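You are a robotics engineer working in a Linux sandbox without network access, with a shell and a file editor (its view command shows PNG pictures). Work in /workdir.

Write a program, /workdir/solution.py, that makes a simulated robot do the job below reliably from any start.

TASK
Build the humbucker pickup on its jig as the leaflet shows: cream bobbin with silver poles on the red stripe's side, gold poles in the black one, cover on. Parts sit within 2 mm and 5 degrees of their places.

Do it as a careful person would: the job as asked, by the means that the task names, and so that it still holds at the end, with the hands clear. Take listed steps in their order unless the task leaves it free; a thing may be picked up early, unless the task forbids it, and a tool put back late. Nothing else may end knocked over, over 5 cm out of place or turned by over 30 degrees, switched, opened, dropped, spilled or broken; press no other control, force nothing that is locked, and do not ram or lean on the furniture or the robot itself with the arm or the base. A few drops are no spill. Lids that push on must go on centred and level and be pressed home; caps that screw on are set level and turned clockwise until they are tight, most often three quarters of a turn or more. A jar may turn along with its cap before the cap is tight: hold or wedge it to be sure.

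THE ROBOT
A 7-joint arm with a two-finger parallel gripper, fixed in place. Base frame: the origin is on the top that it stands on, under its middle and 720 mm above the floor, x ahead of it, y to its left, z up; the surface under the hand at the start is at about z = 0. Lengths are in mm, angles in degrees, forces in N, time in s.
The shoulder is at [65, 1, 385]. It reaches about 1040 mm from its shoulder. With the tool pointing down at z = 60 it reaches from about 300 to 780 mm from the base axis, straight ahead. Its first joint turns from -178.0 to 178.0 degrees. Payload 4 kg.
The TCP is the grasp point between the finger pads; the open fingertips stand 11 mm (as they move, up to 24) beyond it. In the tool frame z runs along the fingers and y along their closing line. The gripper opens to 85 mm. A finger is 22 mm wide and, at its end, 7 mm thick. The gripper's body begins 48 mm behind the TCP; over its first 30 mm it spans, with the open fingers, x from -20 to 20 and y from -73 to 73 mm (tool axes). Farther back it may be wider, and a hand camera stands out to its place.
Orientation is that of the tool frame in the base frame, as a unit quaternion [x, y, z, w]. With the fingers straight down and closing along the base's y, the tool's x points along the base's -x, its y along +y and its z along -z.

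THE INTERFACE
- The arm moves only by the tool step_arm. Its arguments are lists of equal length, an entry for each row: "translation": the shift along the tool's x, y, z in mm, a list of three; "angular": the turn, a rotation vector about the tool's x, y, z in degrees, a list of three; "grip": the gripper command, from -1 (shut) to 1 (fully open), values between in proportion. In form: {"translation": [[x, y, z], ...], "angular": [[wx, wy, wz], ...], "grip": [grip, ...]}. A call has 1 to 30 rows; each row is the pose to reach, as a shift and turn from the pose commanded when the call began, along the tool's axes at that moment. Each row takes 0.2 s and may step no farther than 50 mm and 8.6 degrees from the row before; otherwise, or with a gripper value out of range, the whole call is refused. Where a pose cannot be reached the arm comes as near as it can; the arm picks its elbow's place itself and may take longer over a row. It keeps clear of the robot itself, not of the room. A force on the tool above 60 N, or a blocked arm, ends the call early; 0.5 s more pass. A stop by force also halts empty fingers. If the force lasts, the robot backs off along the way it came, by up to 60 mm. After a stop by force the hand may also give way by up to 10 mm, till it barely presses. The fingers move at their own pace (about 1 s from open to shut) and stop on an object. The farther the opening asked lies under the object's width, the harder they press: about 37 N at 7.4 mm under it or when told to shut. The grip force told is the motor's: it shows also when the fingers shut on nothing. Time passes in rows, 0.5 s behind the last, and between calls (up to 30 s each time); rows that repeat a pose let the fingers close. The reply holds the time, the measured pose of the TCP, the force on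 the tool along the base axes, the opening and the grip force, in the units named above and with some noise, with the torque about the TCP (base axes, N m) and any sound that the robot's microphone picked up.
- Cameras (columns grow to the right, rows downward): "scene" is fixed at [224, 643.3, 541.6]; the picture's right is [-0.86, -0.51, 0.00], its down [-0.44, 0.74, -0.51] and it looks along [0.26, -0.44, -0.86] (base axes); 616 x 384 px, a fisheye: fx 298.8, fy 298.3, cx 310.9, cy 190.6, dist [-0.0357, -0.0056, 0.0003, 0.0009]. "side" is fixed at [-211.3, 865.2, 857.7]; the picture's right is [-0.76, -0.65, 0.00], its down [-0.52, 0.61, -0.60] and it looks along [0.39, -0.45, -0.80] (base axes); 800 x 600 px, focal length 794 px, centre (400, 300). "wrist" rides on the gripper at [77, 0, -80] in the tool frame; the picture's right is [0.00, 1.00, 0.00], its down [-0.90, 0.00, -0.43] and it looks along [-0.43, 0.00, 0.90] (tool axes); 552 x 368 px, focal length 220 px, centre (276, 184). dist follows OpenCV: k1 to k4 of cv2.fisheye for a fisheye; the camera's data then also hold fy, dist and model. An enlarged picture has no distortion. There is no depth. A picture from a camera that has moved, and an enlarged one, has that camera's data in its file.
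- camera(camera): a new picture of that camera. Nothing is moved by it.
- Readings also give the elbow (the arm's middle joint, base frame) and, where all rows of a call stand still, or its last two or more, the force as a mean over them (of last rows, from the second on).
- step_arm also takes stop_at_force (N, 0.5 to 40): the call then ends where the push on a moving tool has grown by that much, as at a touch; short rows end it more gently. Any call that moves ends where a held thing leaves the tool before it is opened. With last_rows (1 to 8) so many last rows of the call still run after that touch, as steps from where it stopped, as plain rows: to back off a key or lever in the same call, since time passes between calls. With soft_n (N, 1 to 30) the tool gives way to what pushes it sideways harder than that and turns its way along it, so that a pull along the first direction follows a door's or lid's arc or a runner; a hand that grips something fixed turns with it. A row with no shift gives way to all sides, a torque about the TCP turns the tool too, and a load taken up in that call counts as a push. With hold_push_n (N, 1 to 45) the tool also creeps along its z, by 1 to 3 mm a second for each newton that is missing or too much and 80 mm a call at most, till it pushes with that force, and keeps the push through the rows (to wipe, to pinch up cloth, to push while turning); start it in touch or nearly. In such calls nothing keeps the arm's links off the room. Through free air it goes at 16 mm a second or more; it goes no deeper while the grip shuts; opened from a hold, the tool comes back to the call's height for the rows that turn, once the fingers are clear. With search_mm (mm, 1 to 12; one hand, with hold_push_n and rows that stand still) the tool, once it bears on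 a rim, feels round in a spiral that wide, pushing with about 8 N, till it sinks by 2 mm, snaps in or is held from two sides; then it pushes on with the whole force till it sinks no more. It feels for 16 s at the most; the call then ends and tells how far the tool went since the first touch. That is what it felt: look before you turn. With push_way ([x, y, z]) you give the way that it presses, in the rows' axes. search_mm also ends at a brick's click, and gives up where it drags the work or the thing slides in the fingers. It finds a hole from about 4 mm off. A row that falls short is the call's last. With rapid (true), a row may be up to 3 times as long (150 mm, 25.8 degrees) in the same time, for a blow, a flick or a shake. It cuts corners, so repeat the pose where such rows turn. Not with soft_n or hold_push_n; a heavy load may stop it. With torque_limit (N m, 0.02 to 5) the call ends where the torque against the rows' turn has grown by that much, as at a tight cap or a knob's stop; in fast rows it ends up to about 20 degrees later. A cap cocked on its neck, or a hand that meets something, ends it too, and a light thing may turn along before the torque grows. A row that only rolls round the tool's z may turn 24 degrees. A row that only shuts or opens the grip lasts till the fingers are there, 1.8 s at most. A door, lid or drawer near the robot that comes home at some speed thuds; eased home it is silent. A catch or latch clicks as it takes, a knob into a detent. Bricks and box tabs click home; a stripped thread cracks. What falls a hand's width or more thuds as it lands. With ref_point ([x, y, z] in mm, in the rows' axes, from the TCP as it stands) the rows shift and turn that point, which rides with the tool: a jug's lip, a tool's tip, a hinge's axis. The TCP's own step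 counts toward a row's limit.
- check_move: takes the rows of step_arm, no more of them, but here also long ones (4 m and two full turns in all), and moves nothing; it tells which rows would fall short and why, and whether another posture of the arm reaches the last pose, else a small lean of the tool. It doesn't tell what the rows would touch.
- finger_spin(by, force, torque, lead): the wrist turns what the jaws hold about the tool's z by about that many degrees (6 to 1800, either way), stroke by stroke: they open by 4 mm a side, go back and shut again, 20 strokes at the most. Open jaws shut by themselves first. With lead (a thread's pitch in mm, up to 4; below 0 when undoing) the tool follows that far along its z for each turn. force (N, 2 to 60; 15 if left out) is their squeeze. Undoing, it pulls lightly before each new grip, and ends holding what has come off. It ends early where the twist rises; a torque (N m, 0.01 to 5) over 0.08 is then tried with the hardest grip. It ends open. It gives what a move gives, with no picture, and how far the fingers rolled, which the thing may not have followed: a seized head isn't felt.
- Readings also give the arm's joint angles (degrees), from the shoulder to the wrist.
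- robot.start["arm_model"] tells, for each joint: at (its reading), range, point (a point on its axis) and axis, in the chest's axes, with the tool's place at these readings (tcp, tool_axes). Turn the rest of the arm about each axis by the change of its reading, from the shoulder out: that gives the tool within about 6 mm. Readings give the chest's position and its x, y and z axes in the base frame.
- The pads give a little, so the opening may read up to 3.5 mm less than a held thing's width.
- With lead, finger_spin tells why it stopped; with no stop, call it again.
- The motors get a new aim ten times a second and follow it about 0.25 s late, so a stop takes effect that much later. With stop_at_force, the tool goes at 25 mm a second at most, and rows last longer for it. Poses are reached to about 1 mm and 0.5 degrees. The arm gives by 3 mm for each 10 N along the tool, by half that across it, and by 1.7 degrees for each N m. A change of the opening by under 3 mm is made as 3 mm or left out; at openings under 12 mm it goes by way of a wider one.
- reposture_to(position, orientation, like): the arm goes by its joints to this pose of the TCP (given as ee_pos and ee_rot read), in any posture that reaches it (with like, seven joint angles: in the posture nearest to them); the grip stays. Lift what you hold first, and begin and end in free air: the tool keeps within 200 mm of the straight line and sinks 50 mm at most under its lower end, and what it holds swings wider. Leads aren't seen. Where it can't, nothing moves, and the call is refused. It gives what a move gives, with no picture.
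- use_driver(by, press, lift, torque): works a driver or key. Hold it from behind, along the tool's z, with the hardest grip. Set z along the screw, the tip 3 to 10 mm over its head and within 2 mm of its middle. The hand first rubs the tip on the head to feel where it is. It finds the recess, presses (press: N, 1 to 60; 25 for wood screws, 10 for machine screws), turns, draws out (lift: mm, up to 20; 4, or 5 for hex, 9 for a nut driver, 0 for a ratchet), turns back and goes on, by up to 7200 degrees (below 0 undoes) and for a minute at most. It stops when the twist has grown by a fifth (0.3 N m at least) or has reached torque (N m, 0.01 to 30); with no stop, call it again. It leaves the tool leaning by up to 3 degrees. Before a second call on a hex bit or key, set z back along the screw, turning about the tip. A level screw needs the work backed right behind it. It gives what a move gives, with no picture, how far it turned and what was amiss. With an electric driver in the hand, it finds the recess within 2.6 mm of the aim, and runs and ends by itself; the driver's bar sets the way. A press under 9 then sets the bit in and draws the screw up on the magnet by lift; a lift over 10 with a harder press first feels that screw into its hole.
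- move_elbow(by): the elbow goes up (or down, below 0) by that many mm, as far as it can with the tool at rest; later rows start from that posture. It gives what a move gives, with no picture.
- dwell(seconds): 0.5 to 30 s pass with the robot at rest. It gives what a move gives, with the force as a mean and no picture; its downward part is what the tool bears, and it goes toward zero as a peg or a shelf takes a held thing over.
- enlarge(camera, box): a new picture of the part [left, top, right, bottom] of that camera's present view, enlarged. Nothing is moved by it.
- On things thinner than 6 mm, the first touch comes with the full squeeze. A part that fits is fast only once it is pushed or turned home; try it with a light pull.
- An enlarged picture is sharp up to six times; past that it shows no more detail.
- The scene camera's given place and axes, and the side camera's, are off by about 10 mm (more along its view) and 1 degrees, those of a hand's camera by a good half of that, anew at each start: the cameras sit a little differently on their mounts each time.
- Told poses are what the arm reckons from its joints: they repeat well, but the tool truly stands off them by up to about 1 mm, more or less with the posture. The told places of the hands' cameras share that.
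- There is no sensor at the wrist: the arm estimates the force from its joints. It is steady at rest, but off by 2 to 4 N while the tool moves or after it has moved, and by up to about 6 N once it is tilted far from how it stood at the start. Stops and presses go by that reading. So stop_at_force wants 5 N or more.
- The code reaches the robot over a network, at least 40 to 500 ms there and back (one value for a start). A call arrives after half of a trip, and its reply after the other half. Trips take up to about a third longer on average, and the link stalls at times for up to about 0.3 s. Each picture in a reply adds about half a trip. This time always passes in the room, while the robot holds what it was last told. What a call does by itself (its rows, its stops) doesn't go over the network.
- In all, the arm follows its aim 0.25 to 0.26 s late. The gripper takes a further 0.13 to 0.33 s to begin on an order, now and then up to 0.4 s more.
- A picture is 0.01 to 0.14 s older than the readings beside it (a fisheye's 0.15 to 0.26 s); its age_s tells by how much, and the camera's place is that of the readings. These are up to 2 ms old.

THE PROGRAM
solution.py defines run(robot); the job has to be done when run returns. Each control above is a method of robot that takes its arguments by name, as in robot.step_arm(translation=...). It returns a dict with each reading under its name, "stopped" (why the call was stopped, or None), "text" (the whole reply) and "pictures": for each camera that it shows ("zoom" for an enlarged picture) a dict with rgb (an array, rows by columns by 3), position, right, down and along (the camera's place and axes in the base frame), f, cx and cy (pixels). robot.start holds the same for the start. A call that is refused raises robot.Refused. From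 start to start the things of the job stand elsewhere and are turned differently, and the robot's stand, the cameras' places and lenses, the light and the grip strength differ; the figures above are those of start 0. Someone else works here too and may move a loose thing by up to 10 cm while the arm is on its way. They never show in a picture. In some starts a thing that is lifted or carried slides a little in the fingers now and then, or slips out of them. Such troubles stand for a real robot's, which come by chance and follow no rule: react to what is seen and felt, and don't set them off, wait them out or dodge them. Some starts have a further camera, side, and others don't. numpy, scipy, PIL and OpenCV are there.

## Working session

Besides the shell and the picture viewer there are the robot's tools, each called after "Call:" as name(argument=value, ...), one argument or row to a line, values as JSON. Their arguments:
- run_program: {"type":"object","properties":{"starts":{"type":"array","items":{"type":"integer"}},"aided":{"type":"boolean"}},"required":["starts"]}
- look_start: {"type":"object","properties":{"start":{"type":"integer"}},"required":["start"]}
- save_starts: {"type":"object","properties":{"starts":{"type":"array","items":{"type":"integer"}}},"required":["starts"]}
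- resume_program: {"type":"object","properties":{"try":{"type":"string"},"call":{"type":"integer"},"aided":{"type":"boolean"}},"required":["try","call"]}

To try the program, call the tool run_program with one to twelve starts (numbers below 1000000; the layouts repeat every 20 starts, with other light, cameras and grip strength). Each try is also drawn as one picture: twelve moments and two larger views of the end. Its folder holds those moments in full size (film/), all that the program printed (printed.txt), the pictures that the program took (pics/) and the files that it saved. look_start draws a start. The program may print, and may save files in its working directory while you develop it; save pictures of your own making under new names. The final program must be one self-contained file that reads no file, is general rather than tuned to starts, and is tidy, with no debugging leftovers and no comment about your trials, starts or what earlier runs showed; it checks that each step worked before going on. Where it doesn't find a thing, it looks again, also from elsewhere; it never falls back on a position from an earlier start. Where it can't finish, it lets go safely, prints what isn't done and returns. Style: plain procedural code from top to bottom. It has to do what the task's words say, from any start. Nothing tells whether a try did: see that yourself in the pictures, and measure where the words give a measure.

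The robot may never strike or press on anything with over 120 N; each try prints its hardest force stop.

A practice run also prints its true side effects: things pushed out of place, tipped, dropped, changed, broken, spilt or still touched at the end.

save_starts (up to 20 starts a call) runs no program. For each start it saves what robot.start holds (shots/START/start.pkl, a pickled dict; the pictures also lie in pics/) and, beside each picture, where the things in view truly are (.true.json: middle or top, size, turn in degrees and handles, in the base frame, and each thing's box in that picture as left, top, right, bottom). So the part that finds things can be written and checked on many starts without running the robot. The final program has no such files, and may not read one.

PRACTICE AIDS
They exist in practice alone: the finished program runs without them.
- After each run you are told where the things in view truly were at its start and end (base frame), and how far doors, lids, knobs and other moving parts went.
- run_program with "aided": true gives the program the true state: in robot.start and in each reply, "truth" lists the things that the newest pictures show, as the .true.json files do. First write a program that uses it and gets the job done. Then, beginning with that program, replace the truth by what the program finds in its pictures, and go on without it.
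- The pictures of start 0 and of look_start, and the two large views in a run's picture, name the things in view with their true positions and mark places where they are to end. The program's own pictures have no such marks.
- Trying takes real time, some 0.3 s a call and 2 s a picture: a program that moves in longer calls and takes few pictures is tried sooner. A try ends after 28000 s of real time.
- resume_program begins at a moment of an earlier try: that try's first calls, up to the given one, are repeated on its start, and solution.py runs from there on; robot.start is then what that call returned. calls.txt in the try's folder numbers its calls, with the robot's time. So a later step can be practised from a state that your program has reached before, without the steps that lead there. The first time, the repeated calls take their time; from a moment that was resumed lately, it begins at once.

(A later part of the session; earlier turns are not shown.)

```bash
cd /workdir && sed -n 1500,1800p solution.py
```

```text
    top, hole = (fit(ring, seat, views, (0.8, 0.8, 0.4, 0, 0, 0), (1.5, 1, 0.7, 0.5))[1]
                 for ring in ("pole top", "hole"))
    return top > hole - 0.38


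def seen_at_seat(cell, step, views):
    """The part that these views show in or just over the step's seat, or None."""
    spread = (0.3, 0.3, 2, 0, 0, 0) if step.shape == "pole" else (0.8, 0.8, 1.5, 2, 2, 0.8)
    hidden = hidden_by([part for part in cell.built if part.step is not step])
    seat = seat_of(cell, step)
    pose, quality = best_fit(step.shape, [seat @ shift(z=z) for z in (0, 3, 6, 9, 12, 14)], views, spread,
                             (1.5, 1, 0.7, 0.5), hidden=hidden)
    height = pose[2, 3] - seat[2, 3]
    if quality < SEEN_WELL[step.shape] or height < -2.5:
        return None
    if step.shape == "pole" and len(views) > 1 and height < 2 and not fills_hole(seat, views):
        return None
    if step.shape == "cover" and bobbin_name(views, seat_of(cell, STEPS[1])) == "cream bobbin":
        return None
    return as_part(step.shape, pose, quality, views)


def is_seated(cell, step, part):
    """Whether this is the step's part, sitting at its seat."""
    if part is None or part.name != step.name:
        return False
    off = to_vector(inv(seat_of(cell, step)) @ part.pose)
    return norm(off[:2]) < 1.8 and off[2] < 1.8 and norm(off[3:]) < 3.5


def count_as_fitted(cell, step, part):
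    part.step, part.pose = step, seat_of(cell, step)
    cell.loose = [other for other in cell.loose if not (other.shape == part.shape and overlap(other, part))]
    cell.built.append(part)


def examine(cell, shape):
    """Looks from both ends at what is in the seats for this shape; tells whether a part sits badly."""
    set_opening(cell, FULL_OPENING)
    views, sits_badly = look_at_jig(cell), False
    for step in STEPS:
        if step.shape == shape:
            cell.built = [part for part in cell.built if part.step is not step]
            part = seen_at_seat(cell, step, views)
            if is_seated(cell, step, part):
                count_as_fitted(cell, step, part)
            elif part is not None:
                part.close_up = sits_badly = True
                cell.loose = [other for other in cell.loose if not overlap(other, part)] + [part]
    return sits_badly


# ---------------------------------------------------------------- handling a part

# A shiny pole in the fingers is this much nearer to the camera's side than its outline looks.
SHINE_OFFSET = 0.35
# Where to aim, attempt by attempt, from where the seat is seen: along and across the fingers' width.
AIM_OFFSETS = ((0, 0), (0, 0), (-0.7, 0), (0.7, 0), (0, -0.5), (0, 0.5), (0, 0))


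def is_gripping(cell):
    return cell.held is not None and cell.reading["grip_width"] > SIZE[cell.held.shape][1] - 3.6


def check_grip(cell):
    if not is_gripping(cell):
        raise Trouble(f"the {cell.held.name} is not in the fingers")


def confirm(cell, part):
    """Looks at the part from just over it; returns how far it stands off what was thought."""
    view = snap(cell, surround(part.shape, part.pose, 6))
    upright_pole = part.shape == "pole" and tilt_of(part.pose) < 10
    guesses = [shift(x, y) @ part.pose for x, y in ((0, 0), (2, 0), (-2, 0), (0, 2), (0, -2))]
    pose, quality = best_fit(part.shape, guesses, [view], (2, 2, 0, 0, 0, 0 if upright_pole else 3),
                             (2, 1.5, 1, 0.7, 0.5), shift(*middle_of(part.shape, part.pose)),
                             hidden_by([other for other in cell.loose + cell.built if other is not part]))
    if part.shape == "pole":
        quality = max(quality, pole_quality(pose, [view]))
    if quality < SEEN_WELL[part.shape] or as_part(part.shape, pose, quality, [view]).name != part.name:
        raise Trouble(f"the {part.name} is not where it was seen")
    change, part.pose = pose @ inv(part.pose), pose
    return change


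def pick(cell, part, step):
    """Takes the part and lifts it; tells whether it has to be set down and taken anew."""
    width = SIZE[part.shape][1]
    cell.mishaps.append(part.pose)
    set_opening(cell, width + 10)
    plan = travel(cell, grasps(cell, part, seat_of(cell, step)))
    cell.mishaps[-1] = plan.goal
    set_opening(cell, plan.opening)
    change = confirm(cell, part)
    stop, goal = change @ plan.stop, change @ plan.goal
    away = way_out(goal)
    sinking = tip_reach(width) - tip_reach(plan.opening)
    on_floor = hand_gap(fixtures(cell), [plan.opening], shift(*away * (-sinking - 1.5)) @ goal) < 0
    glide(cell, stop)
    stopped = glide(cell, shift(*away * (-sinking - 3) * on_floor) @ goal, 3, stop_at_force=7)
    if (cell.tool - goal)[:3, 3] @ away > 2.5:
        glide(cell, stop)
        raise Trouble(f"the fingers met something on their way to the {part.name}")
    if stopped:
        glide(cell, shift(*away * (sinking + 0.7)) @ cell.tool)
    set_opening(cell, width - 8)
    part.in_hand = squared(part.shape, inv(cell.tool) @ part.pose, cell.reading["grip_width"])
    cell.loose.remove(part)
    cell.held, gripped_at = part, cell.aim
    check_grip(cell)
    askew = abs(cell.reading["grip_width"] - width) > 1.5
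    for height in (7, 30):
        glide(cell, shift(z=height) @ gripped_at, 8)
        check_grip(cell)
        if cell.reading["force"][2] < -6:
            glide(cell, gripped_at, 3, stop_at_force=20)
            let_go(cell)
            raise Trouble(f"the {part.name} is caught on something")
    cell.mishaps.pop()
    return plan.regrasp or askew


def measure_in_hand(cell):
    """Finds how the part sits in the fingers, where it may have slid or swung; tells whether it could."""
    check_grip(cell)
    part = cell.held
    part.pose = cell.tool @ part.in_hand
    view = snap(cell, surround(part.shape, part.pose, 7))
    pads = view.tool @ shift(z=tip_reach(SIZE[part.shape][1]) - 4)
    guesses = [pads @ shift(slide, 0, sink) @ turn(y=swing) @ inv(pads) @ view.tool @ part.in_hand
               for slide, sink, swing in sorted(product((0, -4, 4), (0, 4), (0, -10, 10)), key=np.count_nonzero)]
    pose, quality = best_fit(part.shape, guesses, [view], (2, 0.6, 1, 1, 2, 0.7), (2.5, 1.5, 1, 0.7, 0.5, 0.4), pads)
    if quality <= SEEN_WELL[part.shape]:
        return False
    part.in_hand = shift(SHINE_OFFSET * (part.shape == "pole")) @ inv(view.tool) @ pose
    part.pose = view.tool @ part.in_hand
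    return True


def let_go(cell):
    """Opens the fingers a little and lifts them off the part."""
    cell.held = None
    cell.doubt = cell.tool[:3, 3]
    set_opening(cell, cell.reading["grip_width"] + 6)
    glide(cell, shift(*way_out(cell.aim) * 45) @ cell.aim, 8)


def set_down(cell):
    """Puts the held part on a free stretch of the board."""
    part = cell.held
    measure_in_hand(cell)
    plan = travel(cell, resting_places(cell, part))
    resting = plan.goal @ part.in_hand
    measure_in_hand(cell)
    goal = resting @ inv(part.in_hand)
    glide(cell, shift(z=12) @ goal, 6)
    if glide(cell, shift(z=-4) @ goal, 2, stop_at_force=6):
        glide(cell, shift(z=0.5) @ cell.tool)
    check_grip(cell)
    part.pose, part.close_up = resting, False
    cell.loose.append(part)
    let_go(cell)
    cell.doubt = resting[:3, 3]


def lower_in(cell, plan, seat, by_feel):
    """Lowers the held part onto its seat, feeling round for the holes if asked; tells whether it is well in."""
    def is_in():
        check_grip(cell)
        return (cell.tool @ cell.held.in_hand)[2, 3] - seat[2, 3] < max(plan.play, 0) + 2

    glide(cell, plan.stop)
    glide(cell, shift(z=-10) @ plan.stop, 5)
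    check_grip(cell)
    glide(cell, plan.goal, 1.2, stop_at_force=8)
    if by_feel and not is_in():
        send(cell, [cell.aim] * 3, hold_push_n=8, search_mm=4, push_way=(-cell.aim[2, :3]).tolist())
        if plan.play > 0:
            glide(cell, shift(z=1) @ cell.aim)
    return is_in()


def insert(cell, step):
    """Brings the held part over its seat, aims it by sight, lowers it until it is well in, and lets go."""
    part = cell.held
    plan = travel(cell, placings(cell, part, part.in_hand, seat_of(cell, step)))
    for attempt, offset in enumerate(AIM_OFFSETS, start=1):
        if not measure_in_hand(cell):
            raise Trouble(f"the {part.name} does not sit well in the fingers")
        if not track_jig(cell):
            raise Trouble("the jig is not where it was")
        seat = shift(*cell.tool[:2, :2] @ offset) @ seat_of(cell, step)
        plans = [again for again in placings(cell, part, part.in_hand, seat) if again.yaw == plan.yaw]
        if not plans:
            break
        plan = plans[0]
        if lower_in(cell, plan, seat, by_feel=attempt == len(AIM_OFFSETS)):
            let_go(cell)
            return
        glide(cell, shift(z=plan.stop[2, 3] - cell.aim[2, 3]) @ cell.aim, 6)
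    raise Trouble(f"the {part.name} does not go in")


# ---------------------------------------------------------------- the job

MOST_TRIES = 30


def choose(cell, name):
    """The loose part of this name that is easiest to take, unless one has landed on the build."""
    def in_the_way(part):
        return within(cell.jig, (58, 34), part)

    def difficulty(part):
        mishaps = sum(norm(mishap[:2, 3] - part.pose[:2, 3]) < 25 for mishap in cell.mishaps)
        return mishaps + (tilt_of(part.pose) > 10) * 0.3 - part.quality - 2 * in_the_way(part)

    if all(difficulty(part) > 2 + cell.surveys for part in cell.loose if may_be(part.name, name)):
        survey(cell)
    stock = [part for part in cell.loose if may_be(part.name, name) or in_the_way(part)]
    if not stock:
        raise Trouble(f"no {name} was found")
    return min(stock, key=difficulty)


def try_step(cell, step):
    """Fits the step's part, or else gets nearer to that; cell.doubt is left at where to look next."""
    part = choose(cell, step.name)
    if not part.close_up and (tilt_of(part.pose) > 4 or part.quality < 0.4):
        look_for(cell, part, middle_of(part.shape, part.pose))
        return
    cell.doubt = middle_of(part.shape, part.pose)
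    if pick(cell, part, step) or part.name != step.name:
        set_down(cell)
        return
    insert(cell, step)
    count_as_fitted(cell, step, part)
    looks_right = track_jig(cell) and is_seated(
        cell, step, seen_at_seat(cell, step, [snap(cell, surround(part.shape, part.pose, 12))]))
    if not looks_right or all(other.name != step.name for other in missing(cell)):
        examine(cell, step.shape)
    if step in missing(cell):
        raise Trouble(f"the {step.name} is not seated")
    cell.doubt = None


def clear_up(cell, step):
    """Frees the hand, and looks at the place where things may have changed."""
    if is_gripping(cell):
        if not track_jig(cell):
            look_at_jig(cell)
        set_down(cell)
    elif cell.held:
        let_go(cell)
    rise(cell, 110)
    sits_badly = norm(cell.doubt[:2] - cell.jig[:2, 3]) < 60 and examine(cell, step.shape)
    if step in missing(cell) and not sits_badly:
        look_for(cell, step, cell.doubt)
    cell.doubt = None


def build(cell):
    """Works through the leaflet's steps; whatever goes wrong is looked at and tried again."""
    step, tries = None, Counter()
    while missing(cell) or cell.doubt is not None:
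        if cell.doubt is None:
            step = missing(cell)[0]
        tries[step] += 1
        if tries[step] > MOST_TRIES:
            raise Trouble(f"the {step.name} could not be fitted")
        try:
            if cell.doubt is None:
                try_step(cell, step)
            else:
                clear_up(cell, step)
        except (Trouble, cell.robot.Refused) as trouble:
            print(f"Trying again: {trouble}.")


def give_up(cell):
    """Gets rid of a held part gently: on a free place if there is one, else on whatever is under it."""
    try:
        set_down(cell)
    except (Trouble, cell.robot.Refused):
        glide(cell, shift(z=24 - cell.aim[2, 3]) @ cell.aim, 4, stop_at_force=6)
        let_go(cell)


def run(robot):
    cell = new_cell(robot)
    try:
        find_station(cell)
        survey(cell)
        build(cell)
        print("The pickup is built.")
    except (Trouble, robot.Refused) as trouble:
        print(f"Stopped: {trouble}. Not fitted: {', '.join(step.name for step in missing(cell))}.")
        if is_gripping(cell):
            give_up(cell)
    rise(cell, 180)
```

Call:
run_program(
  starts=[400,401,402,403,404,405,406,407,408,409,410,411],
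)

```text
start 400: the program ran to its end; ended at 558 s after 354 calls; force stops 0; side effects: none; picture: runs/023_start400/film.png
truly, at the start (base frame, mm): brass baseplate middle [130.0, 305.0, 25.0], turned -90.0 degrees; wound cream bobbin middle [195.0, 305.0, 16.0], turned -90.0 degrees; wound black bobbin middle [270.0, 266.0, 16.0], turned 102.0 degrees; silver pole piece middle [117.0, 699.0, 23.0], turned -90.0 degrees; silver pole piece middle [193.0, 579.0, 19.0], turned 45.0 degrees; silver pole piece middle [100.0, 534.0, 19.0], turned 59.0 degrees; silver pole piece middle [85.0, 611.0, 10.0], turned 101.0 degrees; gold pole piece middle [194.0, 609.0, 19.0], turned 103.0 degrees; gold pole piece middle [220.0, 618.0, 19.0], turned 8.0 degrees; gold pole piece middle [73.0, 370.0, 10.0], turned -168.0 degrees; gold pole piece middle [78.0, 322.0, 10.0], turned 28.0 degrees; black pickup cover middle [241.0, 692.0, 17.0], turned -132.0 degrees; pickup leaflet middle [450.0, 399.0, 133.0], turned -80.0 degrees; pickup jig middle [180.0, 470.0, 24.0], turned -90.0 degrees; pickup parts board middle [190.0, 470.0, 9.0], turned -90.0 degrees
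truly, at the end (base frame, mm): brass baseplate middle [180.0, 470.0, 36.0], turned -90.0 degrees; wound cream bobbin middle [170.0, 469.0, 39.0], turned -91.0 degrees; wound black bobbin middle [191.0, 469.0, 39.0], turned 90.0 degrees; silver pole piece middle [170.0, 479.0, 42.0], turned -104.0 degrees; silver pole piece middle [170.0, 460.0, 42.0], turned 120.0 degrees; silver pole piece middle [170.0, 498.0, 42.0], turned 148.0 degrees; silver pole piece middle [169.0, 440.0, 42.0], turned -163.0 degrees; gold pole piece middle [191.0, 479.0, 42.0], turned 25.0 degrees; gold pole piece middle [192.0, 440.0, 42.0], turned 18.0 degrees; gold pole piece middle [191.0, 497.0, 42.0], turned -74.0 degrees; gold pole piece middle [192.0, 459.0, 42.0], turned 15.0 degrees; black pickup cover middle [180.0, 470.0, 41.0], turned -90.0 degrees; pickup jig middle [180.0, 470.0, 24.0], turned -90.0 degrees; pickup parts board middle [190.0, 470.0, 9.0], turned -90.0 degrees; pickup leaflet middle [450.0, 399.0, 133.0], turned -80.0 degrees
The pickup is built.

start 401: the program ran to its end; ended at 658 s after 401 calls; force stops 0; side effects: none; picture: runs/023_start401/film.png
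truly, at the start (base frame, mm): brass baseplate middle [541.0, 371.0, 25.0], turned 45.0 degrees; wound cream bobbin middle [562.0, 467.0, 16.0], turned 133.0 degrees; wound black bobbin middle [443.0, 433.0, 16.0], turned 166.0 degrees; silver pole piece middle [337.0, 8.0, 10.0], turned -150.0 degrees; silver pole piece middle [314.0, 78.0, 10.0], turned 106.0 degrees; silver pole piece middle [434.0, 233.0, 19.0], turned -113.0 degrees; silver pole piece middle [541.0, 255.0, 10.0], turned -24.0 degrees; gold pole piece middle [160.0, 189.0, 19.0], turned 27.0 degrees; gold pole piece middle [300.0, 230.0, 19.0], turned -81.0 degrees; gold pole piece middle [322.0, 134.0, 23.0], turned 45.0 degrees; gold pole piece middle [421.0, 198.0, 19.0], turned 179.0 degrees; black pickup cover middle [233.0, 279.0, 17.0], turned 65.0 degrees
truly, at the end (base frame, mm): brass baseplate middle [389.0, 291.0, 36.0], turned 45.0 degrees; wound cream bobbin middle [396.0, 283.0, 39.0], turned 45.0 degrees; wound black bobbin middle [381.0, 298.0, 39.0], turned -135.0 degrees; silver pole piece middle [403.0, 290.0, 42.0], turned -104.0 degrees; silver pole piece middle [417.0, 303.0, 42.0], turned 179.0 degrees; silver pole piece middle [376.0, 263.0, 42.0], turned -176.0 degrees; silver pole piece middle [390.0, 277.0, 42.0], turned 0.0 degrees; gold pole piece middle [388.0, 305.0, 42.0], turned -2.0 degrees; gold pole piece middle [374.0, 292.0, 42.0], turned -89.0 degrees; gold pole piece middle [361.0, 279.0, 42.0], turned -16.0 degrees; gold pole piece middle [401.0, 319.0, 42.0], turned -168.0 degrees; black pickup cover middle [389.0, 290.0, 41.0], turned 45.0 degrees; pickup jig middle [389.0, 290.0, 24.0], turned 45.0 degrees; pickup parts board middle [382.0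, 297.0, 9.0], turned 45.0 degrees; pickup leaflet middle [171.0, 457.0, 133.0], turned 50.0 degrees; blue flannel middle [581.0, 693.0, 17.0], its own corners [[550.0, 621.0, 1.0], [652.0, 661.0, 2.0], [633.0, 778.0, 7.0], [472.0, 689.0, 3.0]], 30% lying open
Trying again: the black bobbin is not where it was seen.
The pickup is built.

start 402: the program ran to its end; ended at 558 s after 356 calls; force stops 0; side effects: none; picture: runs/023_start402/film.png
truly, at the start (base frame, mm): brass baseplate middle [18.0, -272.0, 25.0], turned 135.0 degrees; wound cream bobbin middle [-28.0, -318.0, 16.0], turned 135.0 degrees; wound black bobbin middle [-126.0, -337.0, 16.0], turned 176.0 degrees; silver pole piece middle [353.0, -496.0, 10.0], turned -163.0 degrees; silver pole piece middle [162.0, -545.0, 19.0], turned 158.0 degrees; silver pole piece middle [250.0, -428.0, 10.0], turned 48.0 degrees; silver pole piece middle [136.0, -314.0, 10.0], turned 113.0 degrees; gold pole piece middle [187.0, -535.0, 19.0], turned -150.0 degrees; gold pole piece middle [308.0, -494.0, 10.0], turned -146.0 degrees; gold pole piece middle [255.0, -491.0, 23.0], turned 135.0 degrees; gold pole piece middle [209.0, -441.0, 19.0], turned -95.0 degrees; black pickup cover middle [218.0, -619.0, 17.0], turned -31.0 degrees; pickup jig middle [99.0, -424.0, 24.0], turned 135.0 degrees; pickup parts board middle [92.0, -431.0, 9.0], turned 135.0 degrees; pickup leaflet middle [-54.0, -637.0, 133.0], turned 137.0 degrees
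truly, at the end (base frame, mm): brass baseplate middle [99.0, -425.0, 36.0], turned 135.0 degrees; wound cream bobbin middle [107.0, -417.0, 39.0], turned 135.0 degrees; wound black bobbin middle [92.0, -432.0, 39.0], turned -45.0 degrees; silver pole piece middle [87.0, -397.0, 42.0], turned 171.0 degrees; silver pole piece middle [127.0, -438.0, 42.0], turned -117.0 degrees; silver pole piece middle [100.0, -411.0, 42.0], turned 28.0 degrees; silver pole piece middle [114.0, -424.0, 42.0], turned -147.0 degrees; gold pole piece middle [85.0, -425.0, 42.0], turned -152.0 degrees; gold pole piece middle [99.0, -439.0, 42.0], turned -62.0 degrees; gold pole piece middle [112.0, -452.0, 42.0], turned -135.0 degrees; gold pole piece middle [71.0, -412.0, 42.0], turned -119.0 degrees; black pickup cover middle [99.0, -424.0, 41.0], turned -45.0 degrees; pickup jig middle [99.0, -424.0, 24.0], turned 135.0 degrees; pickup parts board middle [92.0, -431.0, 9.0], turned 135.0 degrees; pickup leaflet middle [-54.0, -637.0, 133.0], turned 137.0 degrees; blue flannel middle [-305.0, -233.0, 17.0], its own corners [[-232.0, -264.0, 1.0], [-272.0, -161.0, 2.0], [-389.0, -181.0, 7.0], [-300.0, -342.0, 3.0]], 30% lying open
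The pickup is built.

start 403: the program ran to its end; ended at 538 s after 387 calls; force stops 0; side effects: none; picture: runs/023_start403/film.png
truly, at the start (base frame, mm): brass baseplate middle [80.0, 255.0, 25.0], turned -90.0 degrees; wound cream bobbin middle [165.0, 226.0, 16.0], turned 31.0 degrees; wound black bobbin middle [225.0, 487.0, 16.0], turned 93.0 degrees; silver pole piece middle [67.0, 649.0, 23.0], turned -90.0 degrees; silver pole piece middle [138.0, 645.0, 19.0], turned 169.0 degrees; silver pole piece middle [117.0, 515.0, 19.0], turned 119.0 degrees; silver pole piece middle [60.0, 408.0, 19.0], turned -40.0 degrees; gold pole piece middle [156.0, 529.0, 19.0], turned 75.0 degrees; gold pole piece middle [67.0, 613.0, 23.0], turned -90.0 degrees; gold pole piece middle [58.0, 499.0, 19.0], turned -61.0 degrees; gold pole piece middle [-16.0, 328.0, 10.0], turned -81.0 degrees; black pickup cover middle [195.0, 595.0, 17.0], turned -90.0 degrees; pickup leaflet middle [376.0, 362.0, 133.0], turned -93.0 degrees; pickup jig middle [130.0, 420.0, 24.0], turned -90.0 degrees; pickup parts board middle [140.0, 420.0, 9.0], turned -90.0 degrees
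truly, at the end (base frame, mm): brass baseplate middle [130.0, 420.0, 36.0], turned -90.0 degrees; wound cream bobbin middle [118.0, 420.0, 39.0], turned 90.0 degrees; wound black bobbin middle [141.0, 421.0, 39.0], turned 90.0 degrees; silver pole piece middle [119.0, 449.0, 42.0], turned 0.0 degrees; silver pole piece middle [119.0, 430.0, 42.0], turned 164.0 degrees; silver pole piece middle [118.0, 392.0, 42.0], turned 137.0 degrees; silver pole piece middle [118.0, 411.0, 42.0], turned -50.0 degrees; gold pole piece middle [141.0, 449.0, 42.0], turned 165.0 degrees; gold pole piece middle [141.0, 412.0, 42.0], turned -106.0 degrees; gold pole piece middle [141.0, 393.0, 42.0], turned -73.0 degrees; gold pole piece middle [140.0, 431.0, 42.0], turned -103.0 degrees; black pickup cover middle [130.0, 420.0, 41.0], turned -90.0 degrees; pickup jig middle [130.0, 420.0, 24.0], turned -90.0 degrees; pickup parts board middle [140.0, 420.0, 9.0], turned -90.0 degrees; pickup leaflet middle [376.0, 362.0, 133.0], turned -93.0 degrees
Trying again: the cream bobbin is not where it was seen.
The pickup is built.

start 404: the program ran to its end; ended at 535 s after 388 calls; force stops 0; side effects: none; picture: runs/023_start404/film.png
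truly, at the start (base frame, mm): brass baseplate middle [272.0, 159.0, 25.0], turned -135.0 degrees; wound cream bobbin middle [359.0, 122.0, 16.0], turned -77.0 degrees; wound black bobbin middle [339.0, 16.0, 16.0], turned -19.0 degrees; silver pole piece middle [501.0, 469.0, 10.0], turned 49.0 degrees; silver pole piece middle [546.0, 392.0, 23.0], turned -135.0 degrees; silver pole piece middle [394.0, 346.0, 10.0], turned 66.0 degrees; silver pole piece middle [445.0, 396.0, 10.0], turned -126.0 degrees; gold pole piece middle [653.0, 354.0, 19.0], turned 8.0 degrees; gold pole piece middle [666.0, 375.0, 10.0], turned 31.0 degrees; gold pole piece middle [301.0, 236.0, 19.0], turned -142.0 degrees; gold pole piece middle [350.0, 308.0, 10.0], turned -114.0 degrees; black pickup cover middle [561.0, 301.0, 17.0], turned -3.0 degrees; pickup leaflet middle [632.0, 90.0, 133.0], turned -132.0 degrees; pickup jig middle [424.0, 240.0, 24.0], turned -135.0 degrees; pickup parts board middle [431.0, 233.0, 9.0], turned -135.0 degrees
truly, at the end (base frame, mm): brass baseplate middle [424.0, 241.0, 36.0], turned -135.0 degrees; wound cream bobbin middle [416.0, 248.0, 39.0], turned 45.0 degrees; wound black bobbin middle [431.0, 233.0, 39.0], turned 45.0 degrees; silver pole piece middle [409.0, 242.0, 42.0], turned -35.0 degrees; silver pole piece middle [423.0, 255.0, 42.0], turned -136.0 degrees; silver pole piece middle [396.0, 228.0, 42.0], turned 63.0 degrees; silver pole piece middle [436.0, 269.0, 42.0], turned -28.0 degrees; gold pole piece middle [438.0, 240.0, 42.0], turned -2.0 degrees; gold pole piece middle [425.0, 226.0, 42.0], turned 30.0 degrees; gold pole piece middle [412.0, 212.0, 42.0], turned -148.0 degrees; gold pole piece middle [452.0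, 253.0, 42.0], turned -16.0 degrees; black pickup cover middle [424.0, 241.0, 41.0], turned 45.0 degrees; pickup jig middle [424.0, 241.0, 24.0], turned -135.0 degrees; pickup parts board middle [431.0, 233.0, 9.0], turned -135.0 degrees; pickup leaflet middle [632.0, 90.0, 133.0], turned -132.0 degrees; blue flannel middle [233.0, -163.0, 17.0], its own corners [[264.0, -91.0, 1.0], [161.0, -131.0, 2.0], [181.0, -247.0, 7.0], [342.0, -159.0, 3.0]], 30% lying open
The pickup is built.

start 405: the program ran to its end; ended at 865 s after 555 calls; force stops 0; side effects: none; picture: runs/023_start405/film.png
truly, at the start (base frame, mm): brass baseplate middle [130.0, 305.0, 25.0], turned -90.0 degrees; wound cream bobbin middle [206.0, 245.0, 16.0], turned -98.0 degrees; wound black bobbin middle [303.0, 353.0, 11.0], turned -86.0 degrees; silver pole piece middle [22.0, 703.0, 10.0], turned -174.0 degrees; silver pole piece middle [241.0, 722.0, 19.0], turned -139.0 degrees; silver pole piece middle [186.0, 603.0, 19.0], turned -26.0 degrees; silver pole piece middle [114.0, 427.0, 19.0], turned -41.0 degrees; gold pole piece middle [199.0, 687.0, 19.0], turned 35.0 degrees; gold pole piece middle [64.0, 667.0, 5.0], turned 87.0 degrees; gold pole piece middle [65.0, 595.0, 5.0], turned 91.0 degrees; gold pole piece middle [94.0, 491.0, 19.0], turned 43.0 degrees; black pickup cover middle [271.0, 610.0, 17.0], turned -84.0 degrees; pickup leaflet middle [450.0, 491.0, 133.0], turned -92.0 degrees; blue flannel middle [330.0, 49.0, 17.0], its own corners [[300.0, 122.0, 1.0], [256.0, 22.0, 2.0], [353.0, -47.0, 7.0], [404.0, 129.0, 3.0]], 30% lying open; pickup jig middle [180.0, 470.0, 24.0], turned -90.0 degrees
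truly, at the end (base frame, mm): brass baseplate middle [180.0, 470.0, 36.0], turned -90.0 degrees; wound cream bobbin middle [170.0, 470.0, 39.0], turned -90.0 degrees; wound black bobbin middle [191.0, 470.0, 39.0], turned -90.0 degrees; silver pole piece middle [170.0, 441.0, 42.0], turned -138.0 degrees; silver pole piece middle [170.0, 460.0, 42.0], turned -133.0 degrees; silver pole piece middle [169.0, 498.0, 42.0], turned 71.0 degrees; silver pole piece middle [169.0, 479.0, 42.0], turned -47.0 degrees; gold pole piece middle [191.0, 498.0, 42.0], turned 136.0 degrees; gold pole piece middle [191.0, 460.0, 42.0], turned 134.0 degrees; gold pole piece middle [191.0, 441.0, 42.0], turned 12.0 degrees; gold pole piece middle [191.0, 479.0, 42.0], turned 26.0 degrees; black pickup cover middle [180.0, 470.0, 41.0], turned -90.0 degrees; pickup jig middle [180.0, 470.0, 24.0], turned -90.0 degrees; pickup parts board middle [190.0, 470.0, 9.0], turned -90.0 degrees; pickup leaflet middle [450.0, 491.0, 133.0], turned -92.0 degrees; blue flannel middle [330.0, 49.0, 17.0], its own corners [[300.0, 122.0, 1.0], [256.0, 22.0, 2.0], [353.0, -47.0, 7.0], [404.0, 129.0, 3.0]], 30% lying open
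Trying again: the black bobbin is not in the fingers.
Trying again: no free way was found.
Trying again: the silver pole is not where it was seen.
The pickup is built.

start 406: the program ran to its end; ended at 580 s after 422 calls; force stops 0; side effects: none; picture: runs/023_start406/film.png
truly, at the start (base frame, mm): brass baseplate middle [305.0, -130.0, 25.0], turned 180.0 degrees; wound cream bobbin middle [305.0, -195.0, 16.0], turned 180.0 degrees; wound black bobbin middle [308.0, -275.0, 16.0], turned -33.0 degrees; silver pole piece middle [699.0, -117.0, 23.0], turned 180.0 degrees; silver pole piece middle [704.0, -241.0, 19.0], turned 41.0 degrees; silver pole piece middle [524.0, -96.0, 19.0], turned 83.0 degrees; silver pole piece middle [576.0, -185.0, 19.0], turned -67.0 degrees; gold pole piece middle [725.0, -269.0, 19.0], turned -90.0 degrees; gold pole piece middle [640.0, -96.0, 19.0], turned 49.0 degrees; gold pole piece middle [405.0, -99.0, 19.0], turned -76.0 degrees; gold pole piece middle [556.0, -109.0, 19.0], turned -14.0 degrees; black pickup cover middle [616.0, -295.0, 16.0], turned -171.0 degrees; pickup leaflet middle [470.0, -440.0, 133.0], turned 180.0 degrees; pickup jig middle [470.0, -180.0, 24.0], turned 180.0 degrees; pickup parts board middle [470.0, -190.0, 9.0], turned 180.0 degrees; blue flannel middle [49.0, -330.0, 17.0], its own corners [[122.0, -300.0, 1.0], [22.0, -256.0, 2.0], [-47.0, -353.0, 7.0], [129.0, -404.0, 3.0]], 30% lying open
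truly, at the end (base frame, mm): brass baseplate middle [470.0, -180.0, 36.0], turned 180.0 degrees; wound cream bobbin middle [471.0, -169.0, 39.0], turned 180.0 degrees; wound black bobbin middle [471.0, -191.0, 39.0], turned 0.0 degrees; silver pole piece middle [481.0, -169.0, 42.0], turned 165.0 degrees; silver pole piece middle [499.0, -169.0, 42.0], turned 137.0 degrees; silver pole piece middle [461.0, -169.0, 42.0], turned 78.0 degrees; silver pole piece middle [442.0, -168.0, 42.0], turned -137.0 degrees; gold pole piece middle [480.0, -191.0, 42.0], turned -89.0 degrees; gold pole piece middle [461.0, -191.0, 42.0], turned 40.0 degrees; gold pole piece middle [500.0, -191.0, 42.0], turned 15.0 degrees; gold pole piece middle [442.0, -191.0, 42.0], turned -27.0 degrees; black pickup cover middle [470.0, -180.0, 41.0], turned 180.0 degrees; pickup jig middle [470.0, -180.0, 24.0], turned 180.0 degrees; pickup parts board middle [470.0, -190.0, 9.0], turned 180.0 degrees; pickup leaflet middle [470.0, -440.0, 133.0], turned 180.0 degrees
The pickup is built.

start 407: the program ran to its end; ended at 947 s after 547 calls; force stops 0; side effects: none; picture: runs/023_start407/film.png
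truly, at the start (base frame, mm): brass baseplate middle [180.0, 305.0, 25.0], turned -90.0 degrees; wound cream bobbin middle [303.0, 212.0, 16.0], turned 165.0 degrees; wound black bobbin middle [336.0, 517.0, 16.0], turned 84.0 degrees; silver pole piece middle [118.0, 692.0, 5.0], turned 89.0 degrees; silver pole piece middle [238.0, 685.0, 19.0], turned -122.0 degrees; silver pole piece middle [107.0, 396.0, 10.0], turned -4.0 degrees; silver pole piece middle [158.0, 565.0, 19.0], turned -117.0 degrees; gold pole piece middle [251.0, 604.0, 19.0], turned -165.0 degrees; gold pole piece middle [246.0, 577.0, 19.0], turned -67.0 degrees; gold pole piece middle [129.0, 597.0, 10.0], turned -118.0 degrees; gold pole piece middle [92.0, 331.0, 10.0], turned 33.0 degrees; black pickup cover middle [295.0, 645.0, 17.0], turned -90.0 degrees; pickup jig middle [230.0, 470.0, 24.0], turned -90.0 degrees; pickup parts board middle [240.0, 470.0, 9.0], turned -90.0 degrees; pickup leaflet middle [507.0, 487.0, 133.0], turned -86.0 degrees
truly, at the end (base frame, mm): brass baseplate middle [231.0, 470.0, 36.0], turned -90.0 degrees; wound cream bobbin middle [220.0, 469.0, 39.0], turned -90.0 degrees; wound black bobbin middle [242.0, 469.0, 39.0], turned 90.0 degrees; silver pole piece middle [220.0, 441.0, 42.0], turned -133.0 degrees; silver pole piece middle [220.0, 498.0, 42.0], turned -46.0 degrees; silver pole piece middle [220.0, 479.0, 42.0], turned -14.0 degrees; silver pole piece middle [220.0, 460.0, 42.0], turned -12.0 degrees; gold pole piece middle [242.0, 440.0, 42.0], turned -75.0 degrees; gold pole piece middle [242.0, 498.0, 42.0], turned 13.0 degrees; gold pole piece middle [242.0, 460.0, 42.0], turned 163.0 degrees; gold pole piece middle [242.0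, 479.0, 42.0], turned 14.0 degrees; black pickup cover middle [231.0, 469.0, 41.0], turned -90.0 degrees; pickup jig middle [230.0, 470.0, 24.0], turned -90.0 degrees; pickup parts board middle [240.0, 470.0, 9.0], turned -90.0 degrees; pickup leaflet middle [507.0, 487.0, 133.0], turned -86.0 degrees
Trying again: a move was stopped: stopped in row 13: the held thing left the tool; the commanded pose is now the measured one.
Trying again: the gold pole is not where it was seen.
Trying again: a move was stopped: stopped in row 1: the held thing left the tool; the commanded pose is now the measured one.
Trying again: the gold pole is not in the fingers.
The pickup is built.

start 408: the program ran to its end; ended at 561 s after 360 calls; force stops 0; side effects: none; picture: runs/023_start408/film.png
truly, at the start (base frame, mm): brass baseplate middle [308.0, 53.0, 25.0], turned -135.0 degrees; wound cream bobbin middle [354.0, 7.0, 16.0], turned -135.0 degrees; wound black bobbin middle [424.0, -67.0, 14.0], turned -104.0 degrees; silver pole piece middle [540.0, 383.0, 10.0], turned 155.0 degrees; silver pole piece middle [681.0, 265.0, 19.0], turned 81.0 degrees; silver pole piece middle [477.0, 302.0, 10.0], turned 29.0 degrees; silver pole piece middle [276.0, 112.0, 10.0], turned 116.0 degrees; gold pole piece middle [537.0, 189.0, 19.0], turned -58.0 degrees; gold pole piece middle [600.0, 262.0, 19.0], turned -22.0 degrees; gold pole piece middle [412.0, 202.0, 19.0], turned -52.0 degrees; gold pole piece middle [448.0, 268.0, 10.0], turned -160.0 degrees; black pickup cover middle [643.0, 192.0, 17.0], turned 138.0 degrees; pickup jig middle [460.0, 134.0, 24.0], turned -135.0 degrees; pickup parts board middle [467.0, 127.0, 9.0], turned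 -135.0 degrees
truly, at the end (base frame, mm): brass baseplate middle [459.0, 134.0, 36.0], turned -135.0 degrees; wound cream bobbin middle [451.0, 142.0, 39.0], turned -135.0 degrees; wound black bobbin middle [466.0, 126.0, 39.0], turned -135.0 degrees; silver pole piece middle [431.0, 122.0, 42.0], turned 156.0 degrees; silver pole piece middle [444.0, 135.0, 42.0], turned 95.0 degrees; silver pole piece middle [471.0, 163.0, 42.0], turned 122.0 degrees; silver pole piece middle [457.0, 149.0, 42.0], turned 125.0 degrees; gold pole piece middle [446.0, 106.0, 42.0], turned -61.0 degrees; gold pole piece middle [486.0, 147.0, 42.0], turned 55.0 degrees; gold pole piece middle [460.0, 120.0, 42.0], turned -56.0 degrees; gold pole piece middle [473.0, 133.0, 42.0], turned 179.0 degrees; black pickup cover middle [459.0, 134.0, 41.0], turned -134.0 degrees; pickup jig middle [460.0, 134.0, 24.0], turned -135.0 degrees; pickup parts board middle [467.0, 127.0, 9.0], turned -135.0 degrees; pickup leaflet middle [655.0, -55.0, 133.0], turned -134.0 degrees; blue flannel middle [268.0, -269.0, 17.0], its own corners [[299.0, -197.0, 1.0], [196.0, -237.0, 2.0], [216.0, -354.0, 7.0], [377.0, -265.0, 3.0]], 30% lying open
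The pickup is built.

start 409: the program ran to its end; ended at 626 s after 425 calls; force stops 0; side effects: none; picture: runs/023_start409/film.png
truly, at the start (base frame, mm): brass baseplate middle [180.0, 255.0, 25.0], turned -90.0 degrees; wound cream bobbin middle [249.0, 215.0, 16.0], turned 95.0 degrees; wound black bobbin middle [349.0, 197.0, 13.0], turned 103.0 degrees; silver pole piece middle [120.0, 638.0, 10.0], turned 119.0 degrees; silver pole piece middle [209.0, 613.0, 23.0], turned -90.0 degrees; silver pole piece middle [114.0, 265.0, 10.0], turned -151.0 degrees; silver pole piece middle [91.0, 349.0, 10.0], turned -127.0 degrees; gold pole piece middle [236.0, 611.0, 19.0], turned 140.0 degrees; gold pole piece middle [277.0, 559.0, 19.0], turned 74.0 degrees; gold pole piece middle [121.0, 341.0, 10.0], turned 45.0 degrees; gold pole piece middle [119.0, 304.0, 10.0], turned 173.0 degrees; black pickup cover middle [319.0, 644.0, 17.0], turned 33.0 degrees; pickup jig middle [230.0, 420.0, 24.0], turned -90.0 degrees; pickup parts board middle [240.0, 420.0, 9.0], turned -90.0 degrees; pickup leaflet middle [488.0, 368.0, 133.0], turned -91.0 degrees
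truly, at the end (base frame, mm): brass baseplate middle [231.0, 420.0, 36.0], turned -90.0 degrees; wound cream bobbin middle [220.0, 420.0, 39.0], turned 90.0 degrees; wound black bobbin middle [242.0, 420.0, 39.0], turned 90.0 degrees; silver pole piece middle [220.0, 449.0, 42.0], turned -102.0 degrees; silver pole piece middle [220.0, 391.0, 42.0], turned -90.0 degrees; silver pole piece middle [220.0, 430.0, 42.0], turned -164.0 degrees; silver pole piece middle [220.0, 411.0, 42.0], turned -133.0 degrees; gold pole piece middle [242.0, 392.0, 42.0], turned 131.0 degrees; gold pole piece middle [242.0, 430.0, 42.0], turned 76.0 degrees; gold pole piece middle [242.0, 411.0, 42.0], turned 45.0 degrees; gold pole piece middle [242.0, 449.0, 42.0], turned -109.0 degrees; black pickup cover middle [231.0, 420.0, 41.0], turned 90.0 degrees; pickup jig middle [230.0, 420.0, 24.0], turned -90.0 degrees; pickup parts board middle [240.0, 420.0, 9.0], turned -90.0 degrees; pickup leaflet middle [488.0, 368.0, 133.0], turned -91.0 degrees; blue flannel middle [380.0, -1.0, 17.0], its own corners [[350.0, 72.0, 1.0], [306.0, -28.0, 2.0], [403.0, -97.0, 7.0], [454.0, 79.0, 3.0]], 30% lying open
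Trying again: a move was stopped: stopped in row 13: the held thing left the tool; the commanded pose is now the measured one.
The pickup is built.

start 410: the program ran to its end; ended at 549 s after 383 calls; force stops 0; side effects: none; picture: runs/023_start410/film.png
truly, at the start (base frame, mm): brass baseplate middle [255.0, -130.0, 25.0], turned 180.0 degrees; wound cream bobbin middle [255.0, -195.0, 16.0], turned 180.0 degrees; wound black bobbin middle [255.0, -255.0, 16.0], turned 180.0 degrees; silver pole piece middle [654.0, -30.0, 10.0], turned -16.0 degrees; silver pole piece middle [689.0, -266.0, 10.0], turned 177.0 degrees; silver pole piece middle [477.0, -79.0, 10.0], turned -98.0 degrees; silver pole piece middle [559.0, -93.0, 19.0], turned -113.0 degrees; gold pole piece middle [649.0, -159.0, 23.0], turned 180.0 degrees; gold pole piece middle [602.0, -202.0, 19.0], turned 168.0 degrees; gold pole piece middle [380.0, -80.0, 10.0], turned -151.0 degrees; gold pole piece middle [341.0, -54.0, 10.0], turned 93.0 degrees; black pickup cover middle [618.0, -285.0, 17.0], turned 36.0 degrees; pickup leaflet middle [380.0, -457.0, 133.0], turned -177.0 degrees; pickup jig middle [420.0, -180.0, 24.0], turned 180.0 degrees; pickup parts board middle [420.0, -190.0, 9.0], turned 180.0 degrees
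truly, at the end (base frame, mm): brass baseplate middle [421.0, -180.0, 36.0], turned 180.0 degrees; wound cream bobbin middle [421.0, -168.0, 39.0], turned -180.0 degrees; wound black bobbin middle [421.0, -190.0, 39.0], turned 180.0 degrees; silver pole piece middle [392.0, -168.0, 42.0], turned -92.0 degrees; silver pole piece middle [430.0, -169.0, 42.0], turned 173.0 degrees; silver pole piece middle [411.0, -169.0, 42.0], turned -101.0 degrees; silver pole piece middle [449.0, -169.0, 42.0], turned -13.0 degrees; gold pole piece middle [393.0, -190.0, 42.0], turned 165.0 degrees; gold pole piece middle [430.0, -191.0, 42.0], turned 161.0 degrees; gold pole piece middle [449.0, -191.0, 42.0], turned -61.0 degrees; gold pole piece middle [412.0, -191.0, 42.0], turned 72.0 degrees; black pickup cover middle [421.0, -180.0, 41.0], turned 0.0 degrees; pickup jig middle [420.0, -180.0, 24.0], turned 180.0 degrees; pickup parts board middle [420.0, -190.0, 9.0], turned 180.0 degrees; pickup leaflet middle [380.0, -457.0, 133.0], turned -177.0 degrees; blue flannel middle [-1.0, -330.0, 17.0], its own corners [[72.0, -300.0, 1.0], [-28.0, -256.0, 2.0], [-97.0, -353.0, 7.0], [79.0, -404.0, 3.0]], 30% lying open
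The pickup is built.

start 411: the program ran to its end; ended at 581 s after 387 calls; force stops 0; side effects: none; picture: runs/023_start411/film.png
truly, at the start (base frame, mm): brass baseplate middle [180.0, 255.0, 25.0], turned -90.0 degrees; wound cream bobbin middle [258.0, 279.0, 16.0], turned -80.0 degrees; wound black bobbin middle [305.0, 255.0, 16.0], turned -90.0 degrees; silver pole piece middle [110.0, 659.0, 10.0], turned -44.0 degrees; silver pole piece middle [241.0, 611.0, 19.0], turned -169.0 degrees; silver pole piece middle [155.0, 393.0, 19.0], turned -58.0 degrees; silver pole piece middle [159.0, 483.0, 19.0], turned 91.0 degrees; gold pole piece middle [130.0, 624.0, 10.0], turned 51.0 degrees; gold pole piece middle [320.0, 690.0, 10.0], turned -157.0 degrees; gold pole piece middle [106.0, 276.0, 10.0], turned -122.0 degrees; gold pole piece middle [209.0, 541.0, 23.0], turned -90.0 degrees; black pickup cover middle [290.0, 564.0, 17.0], turned 82.0 degrees; pickup jig middle [230.0, 420.0, 24.0], turned -90.0 degrees; pickup parts board middle [240.0, 420.0, 9.0], turned -90.0 degrees
truly, at the end (base frame, mm): brass baseplate middle [230.0, 420.0, 36.0], turned -90.0 degrees; wound cream bobbin middle [218.0, 420.0, 39.0], turned -90.0 degrees; wound black bobbin middle [240.0, 420.0, 39.0], turned -90.0 degrees; silver pole piece middle [218.0, 411.0, 42.0], turned -56.0 degrees; silver pole piece middle [218.0, 449.0, 42.0], turned -73.0 degrees; silver pole piece middle [218.0, 430.0, 42.0], turned -56.0 degrees; silver pole piece middle [218.0, 392.0, 42.0], turned 76.0 degrees; gold pole piece middle [240.0, 449.0, 42.0], turned 132.0 degrees; gold pole piece middle [241.0, 392.0, 42.0], turned -132.0 degrees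; gold pole piece middle [240.0, 430.0, 42.0], turned -134.0 degrees; gold pole piece middle [241.0, 411.0, 42.0], turned -105.0 degrees; black pickup cover middle [230.0, 420.0, 41.0], turned 90.0 degrees; pickup jig middle [230.0, 420.0, 24.0], turned -90.0 degrees; pickup parts board middle [240.0, 420.0, 9.0], turned -90.0 degrees; pickup leaflet middle [488.0, 339.0, 133.0], turned -94.0 degrees; blue flannel middle [380.0, -1.0, 17.0], its own corners [[350.0, 72.0, 1.0], [306.0, -28.0, 2.0], [403.0, -97.0, 7.0], [454.0, 79.0, 3.0]], 30% lying open
Trying again: a move was stopped: stopped in row 7: the held thing left the tool; the commanded pose is now the measured one.
The pickup is built.
```

```bash
cd /workdir && cat > /tmp/chk.py <<'E'
import numpy as np
# jig(x,y,yaw); plate, cream, black (x,y,z,yaw); silver x4; gold x4 (x,y,z); cover
D={
400:((180,470,-90),(180,470,36,-90),(170,469,39,-91),(191,469,39,90),[(170,479),(170,460),(170,498),(169,440)],[(191,479),(192,440),(191,497),(192,459)],(180,470,41,-90)),
401:((389,290,45),(389,291,36,45),(396,283,39,45),(381,298,39,-135),[(403,290),(417,303),(376,263),(390,277)],[(388,305),(374,292),(361,279),(401,319)],(389,290,41,45)),
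402:((99,-424,135),(99,-425,36,135),(107,-417,39,135),(92,-432,39,-45),[(87,-397),(127,-438),(100,-411),(114,-424)],[(85,-425),(99,-439),(112,-452),(71,-412)],(99,-424,41,-45)),
403:((130,420,-90),(130,420,36,-90),(118,420,39,90),(141,421,39,90),[(119,449),(119,430),(118,392),(118,411)],[(141,449),(141,412),(141,393),(140,431)],(130,420,41,-90)),
404:((424,241,-135),(424,241,36,-135),(416,248,39,45),(431,233,39,45),[(409,242),(423,255),(396,228),(436,269)],[(438,240),(425,226),(412,212),(452,253)],(424,241,41,45)),
405:((180,470,-90),(180,470,36,-90),(170,470,39,-90),(191,470,39,-90),[(170,441),(170,460),(169,498),(169,479)],[(191,498),(191,460),(191,441),(191,479)],(180,470,41,-90)),
406:((470,-180,180),(470,-180,36,180),(471,-169,39,180),(471,-191,39,0),[(481,-169),(499,-169),(461,-169),(442,-168)],[(480,-191),(461,-191),(500,-191),(442,-191)],(470,-180,41,180)),
407:((230,470,-90),(231,470,36,-90),(220,469,39,-90),(242,469,39,90),[(220,441),(220,498),(220,479),(220,460)],[(242,440),(242,498),(242,460),(242,479)],(231,469,41,-90)),
408:((460,134,-135),(459,134,36,-135),(451,142,39,-135),(466,126,39,-135),[(431,122),(444,135),(471,163),(457,149)],[(446,106),(486,147),(460,120),(473,133)],(459,134,41,-134)),
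409:((230,420,-90),(231,420,36,-90),(220,420,39,90),(242,420,39,90),[(220,449),(220,391),(220,430),(220,411)],[(242,392),(242,430),(242,411),(242,449)],(231,420,41,90)),
410:((420,-180,180),(421,-180,36,180),(421,-168,39,-180),(421,-190,39,180),[(392,-168),(430,-169),(411,-169),(449,-169)],[(393,-190),(430,-191),(449,-191),(412,-191)],(421,-180,41,0)),
411:((230,420,-90),(230,420,36,-90),(218,420,39,-90),(240,420,39,-90),[(218,411),(218,449),(218,430),(218,392)],[(240,449),(241,392),(240,430),(241,411)],(230,420,41,90)),
}
for s,(j,p,c,b,S,G,cv) in D.items():
    a=np.radians(j[2]);R=np.array([[np.cos(a),np.sin(a)],[-np.sin(a),np.cos(a)]])
    L=lambda q:R@(np.array(q[:2],float)-j[:2])
    flat=[np.linalg.norm(L(q)-(0,y)) for q,y in((p,0),(c,-11.15),(b,11.15),(cv,0))]
    ang=[abs((q[3]-j[2]+90)%180-90) for q in(p,c,b,cv)]
    pol=[np.linalg.norm(q-(x,y)) for P,y in((S,-11.15),(G,11.15)) for q,x in zip(sorted(map(L,P),key=lambda v:v[0]),(-28.8,-9.6,9.6,28.8))]
    print(s,'flat',np.round(flat,1),'poles',np.round(pol,1),'ang',max(ang))
E
python3 /tmp/chk.py; ls runs/023_start407
```

```text
400 flat [0.  1.5 1.  0. ] poles [1.4 1.3 1.2 1.2 1.8 0.6 1.6 1.5] ang 1
401 flat [1.  1.3 0.2 0. ] poles [1.4 1.7 1.3 0.6 1.5 1.  0.3 0.9] ang 0
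402 flat [1.  0.9 0.9 0. ] poles [1.5 1.1 1.7 1.3 0.6 1.1 0.7 0.5] ang 0
403 flat [0.  0.8 1.  0. ] poles [0.3 0.4 1.  1.2 0.2 1.8 1.6 1.8] ang 0
404 flat [0.  0.9 0.9 0. ] poles [0.5 0.7 0.3 0.6 0.5 0.7 0.3 0.9] ang 0
405 flat [0.  1.2 0.2 0. ] poles [0.8 0.6 1.2 1.2 0.8 0.6 0.4 0.3] ang 0
406 flat [0. 1. 1. 0.] poles [0.2 1.4 0.6 1.2 1.2 0.4 0.6 0.8] ang 0
407 flat [1.  1.5 1.3 1.4] poles [1.4 1.3 1.2 1.2 1.2 1.  0.9 1.5] ang 0
408 flat [1.  1.1 1.9 1. ] poles [1.7 1.9 1.3 0.9 2.3 1.7 1.3 1.5] ang 1
409 flat [1.  1.2 0.8 1. ] poles [1.2 1.2 1.3 1.2 0.9 0.9 1.  1.2] ang 0
410 flat [1.  1.3 1.5 1. ] poles [0.2 0.4 0.6 1.2 0.3 0.4 1.6 2.1] ang 0
411 flat [0.  0.8 1.2 0. ] poles [0.9 0.9 1.  1.2 1.2 1.2 0.6 0.8] ang 0
calls.txt
film
film.png
pics
printed.txt
solution.py
```

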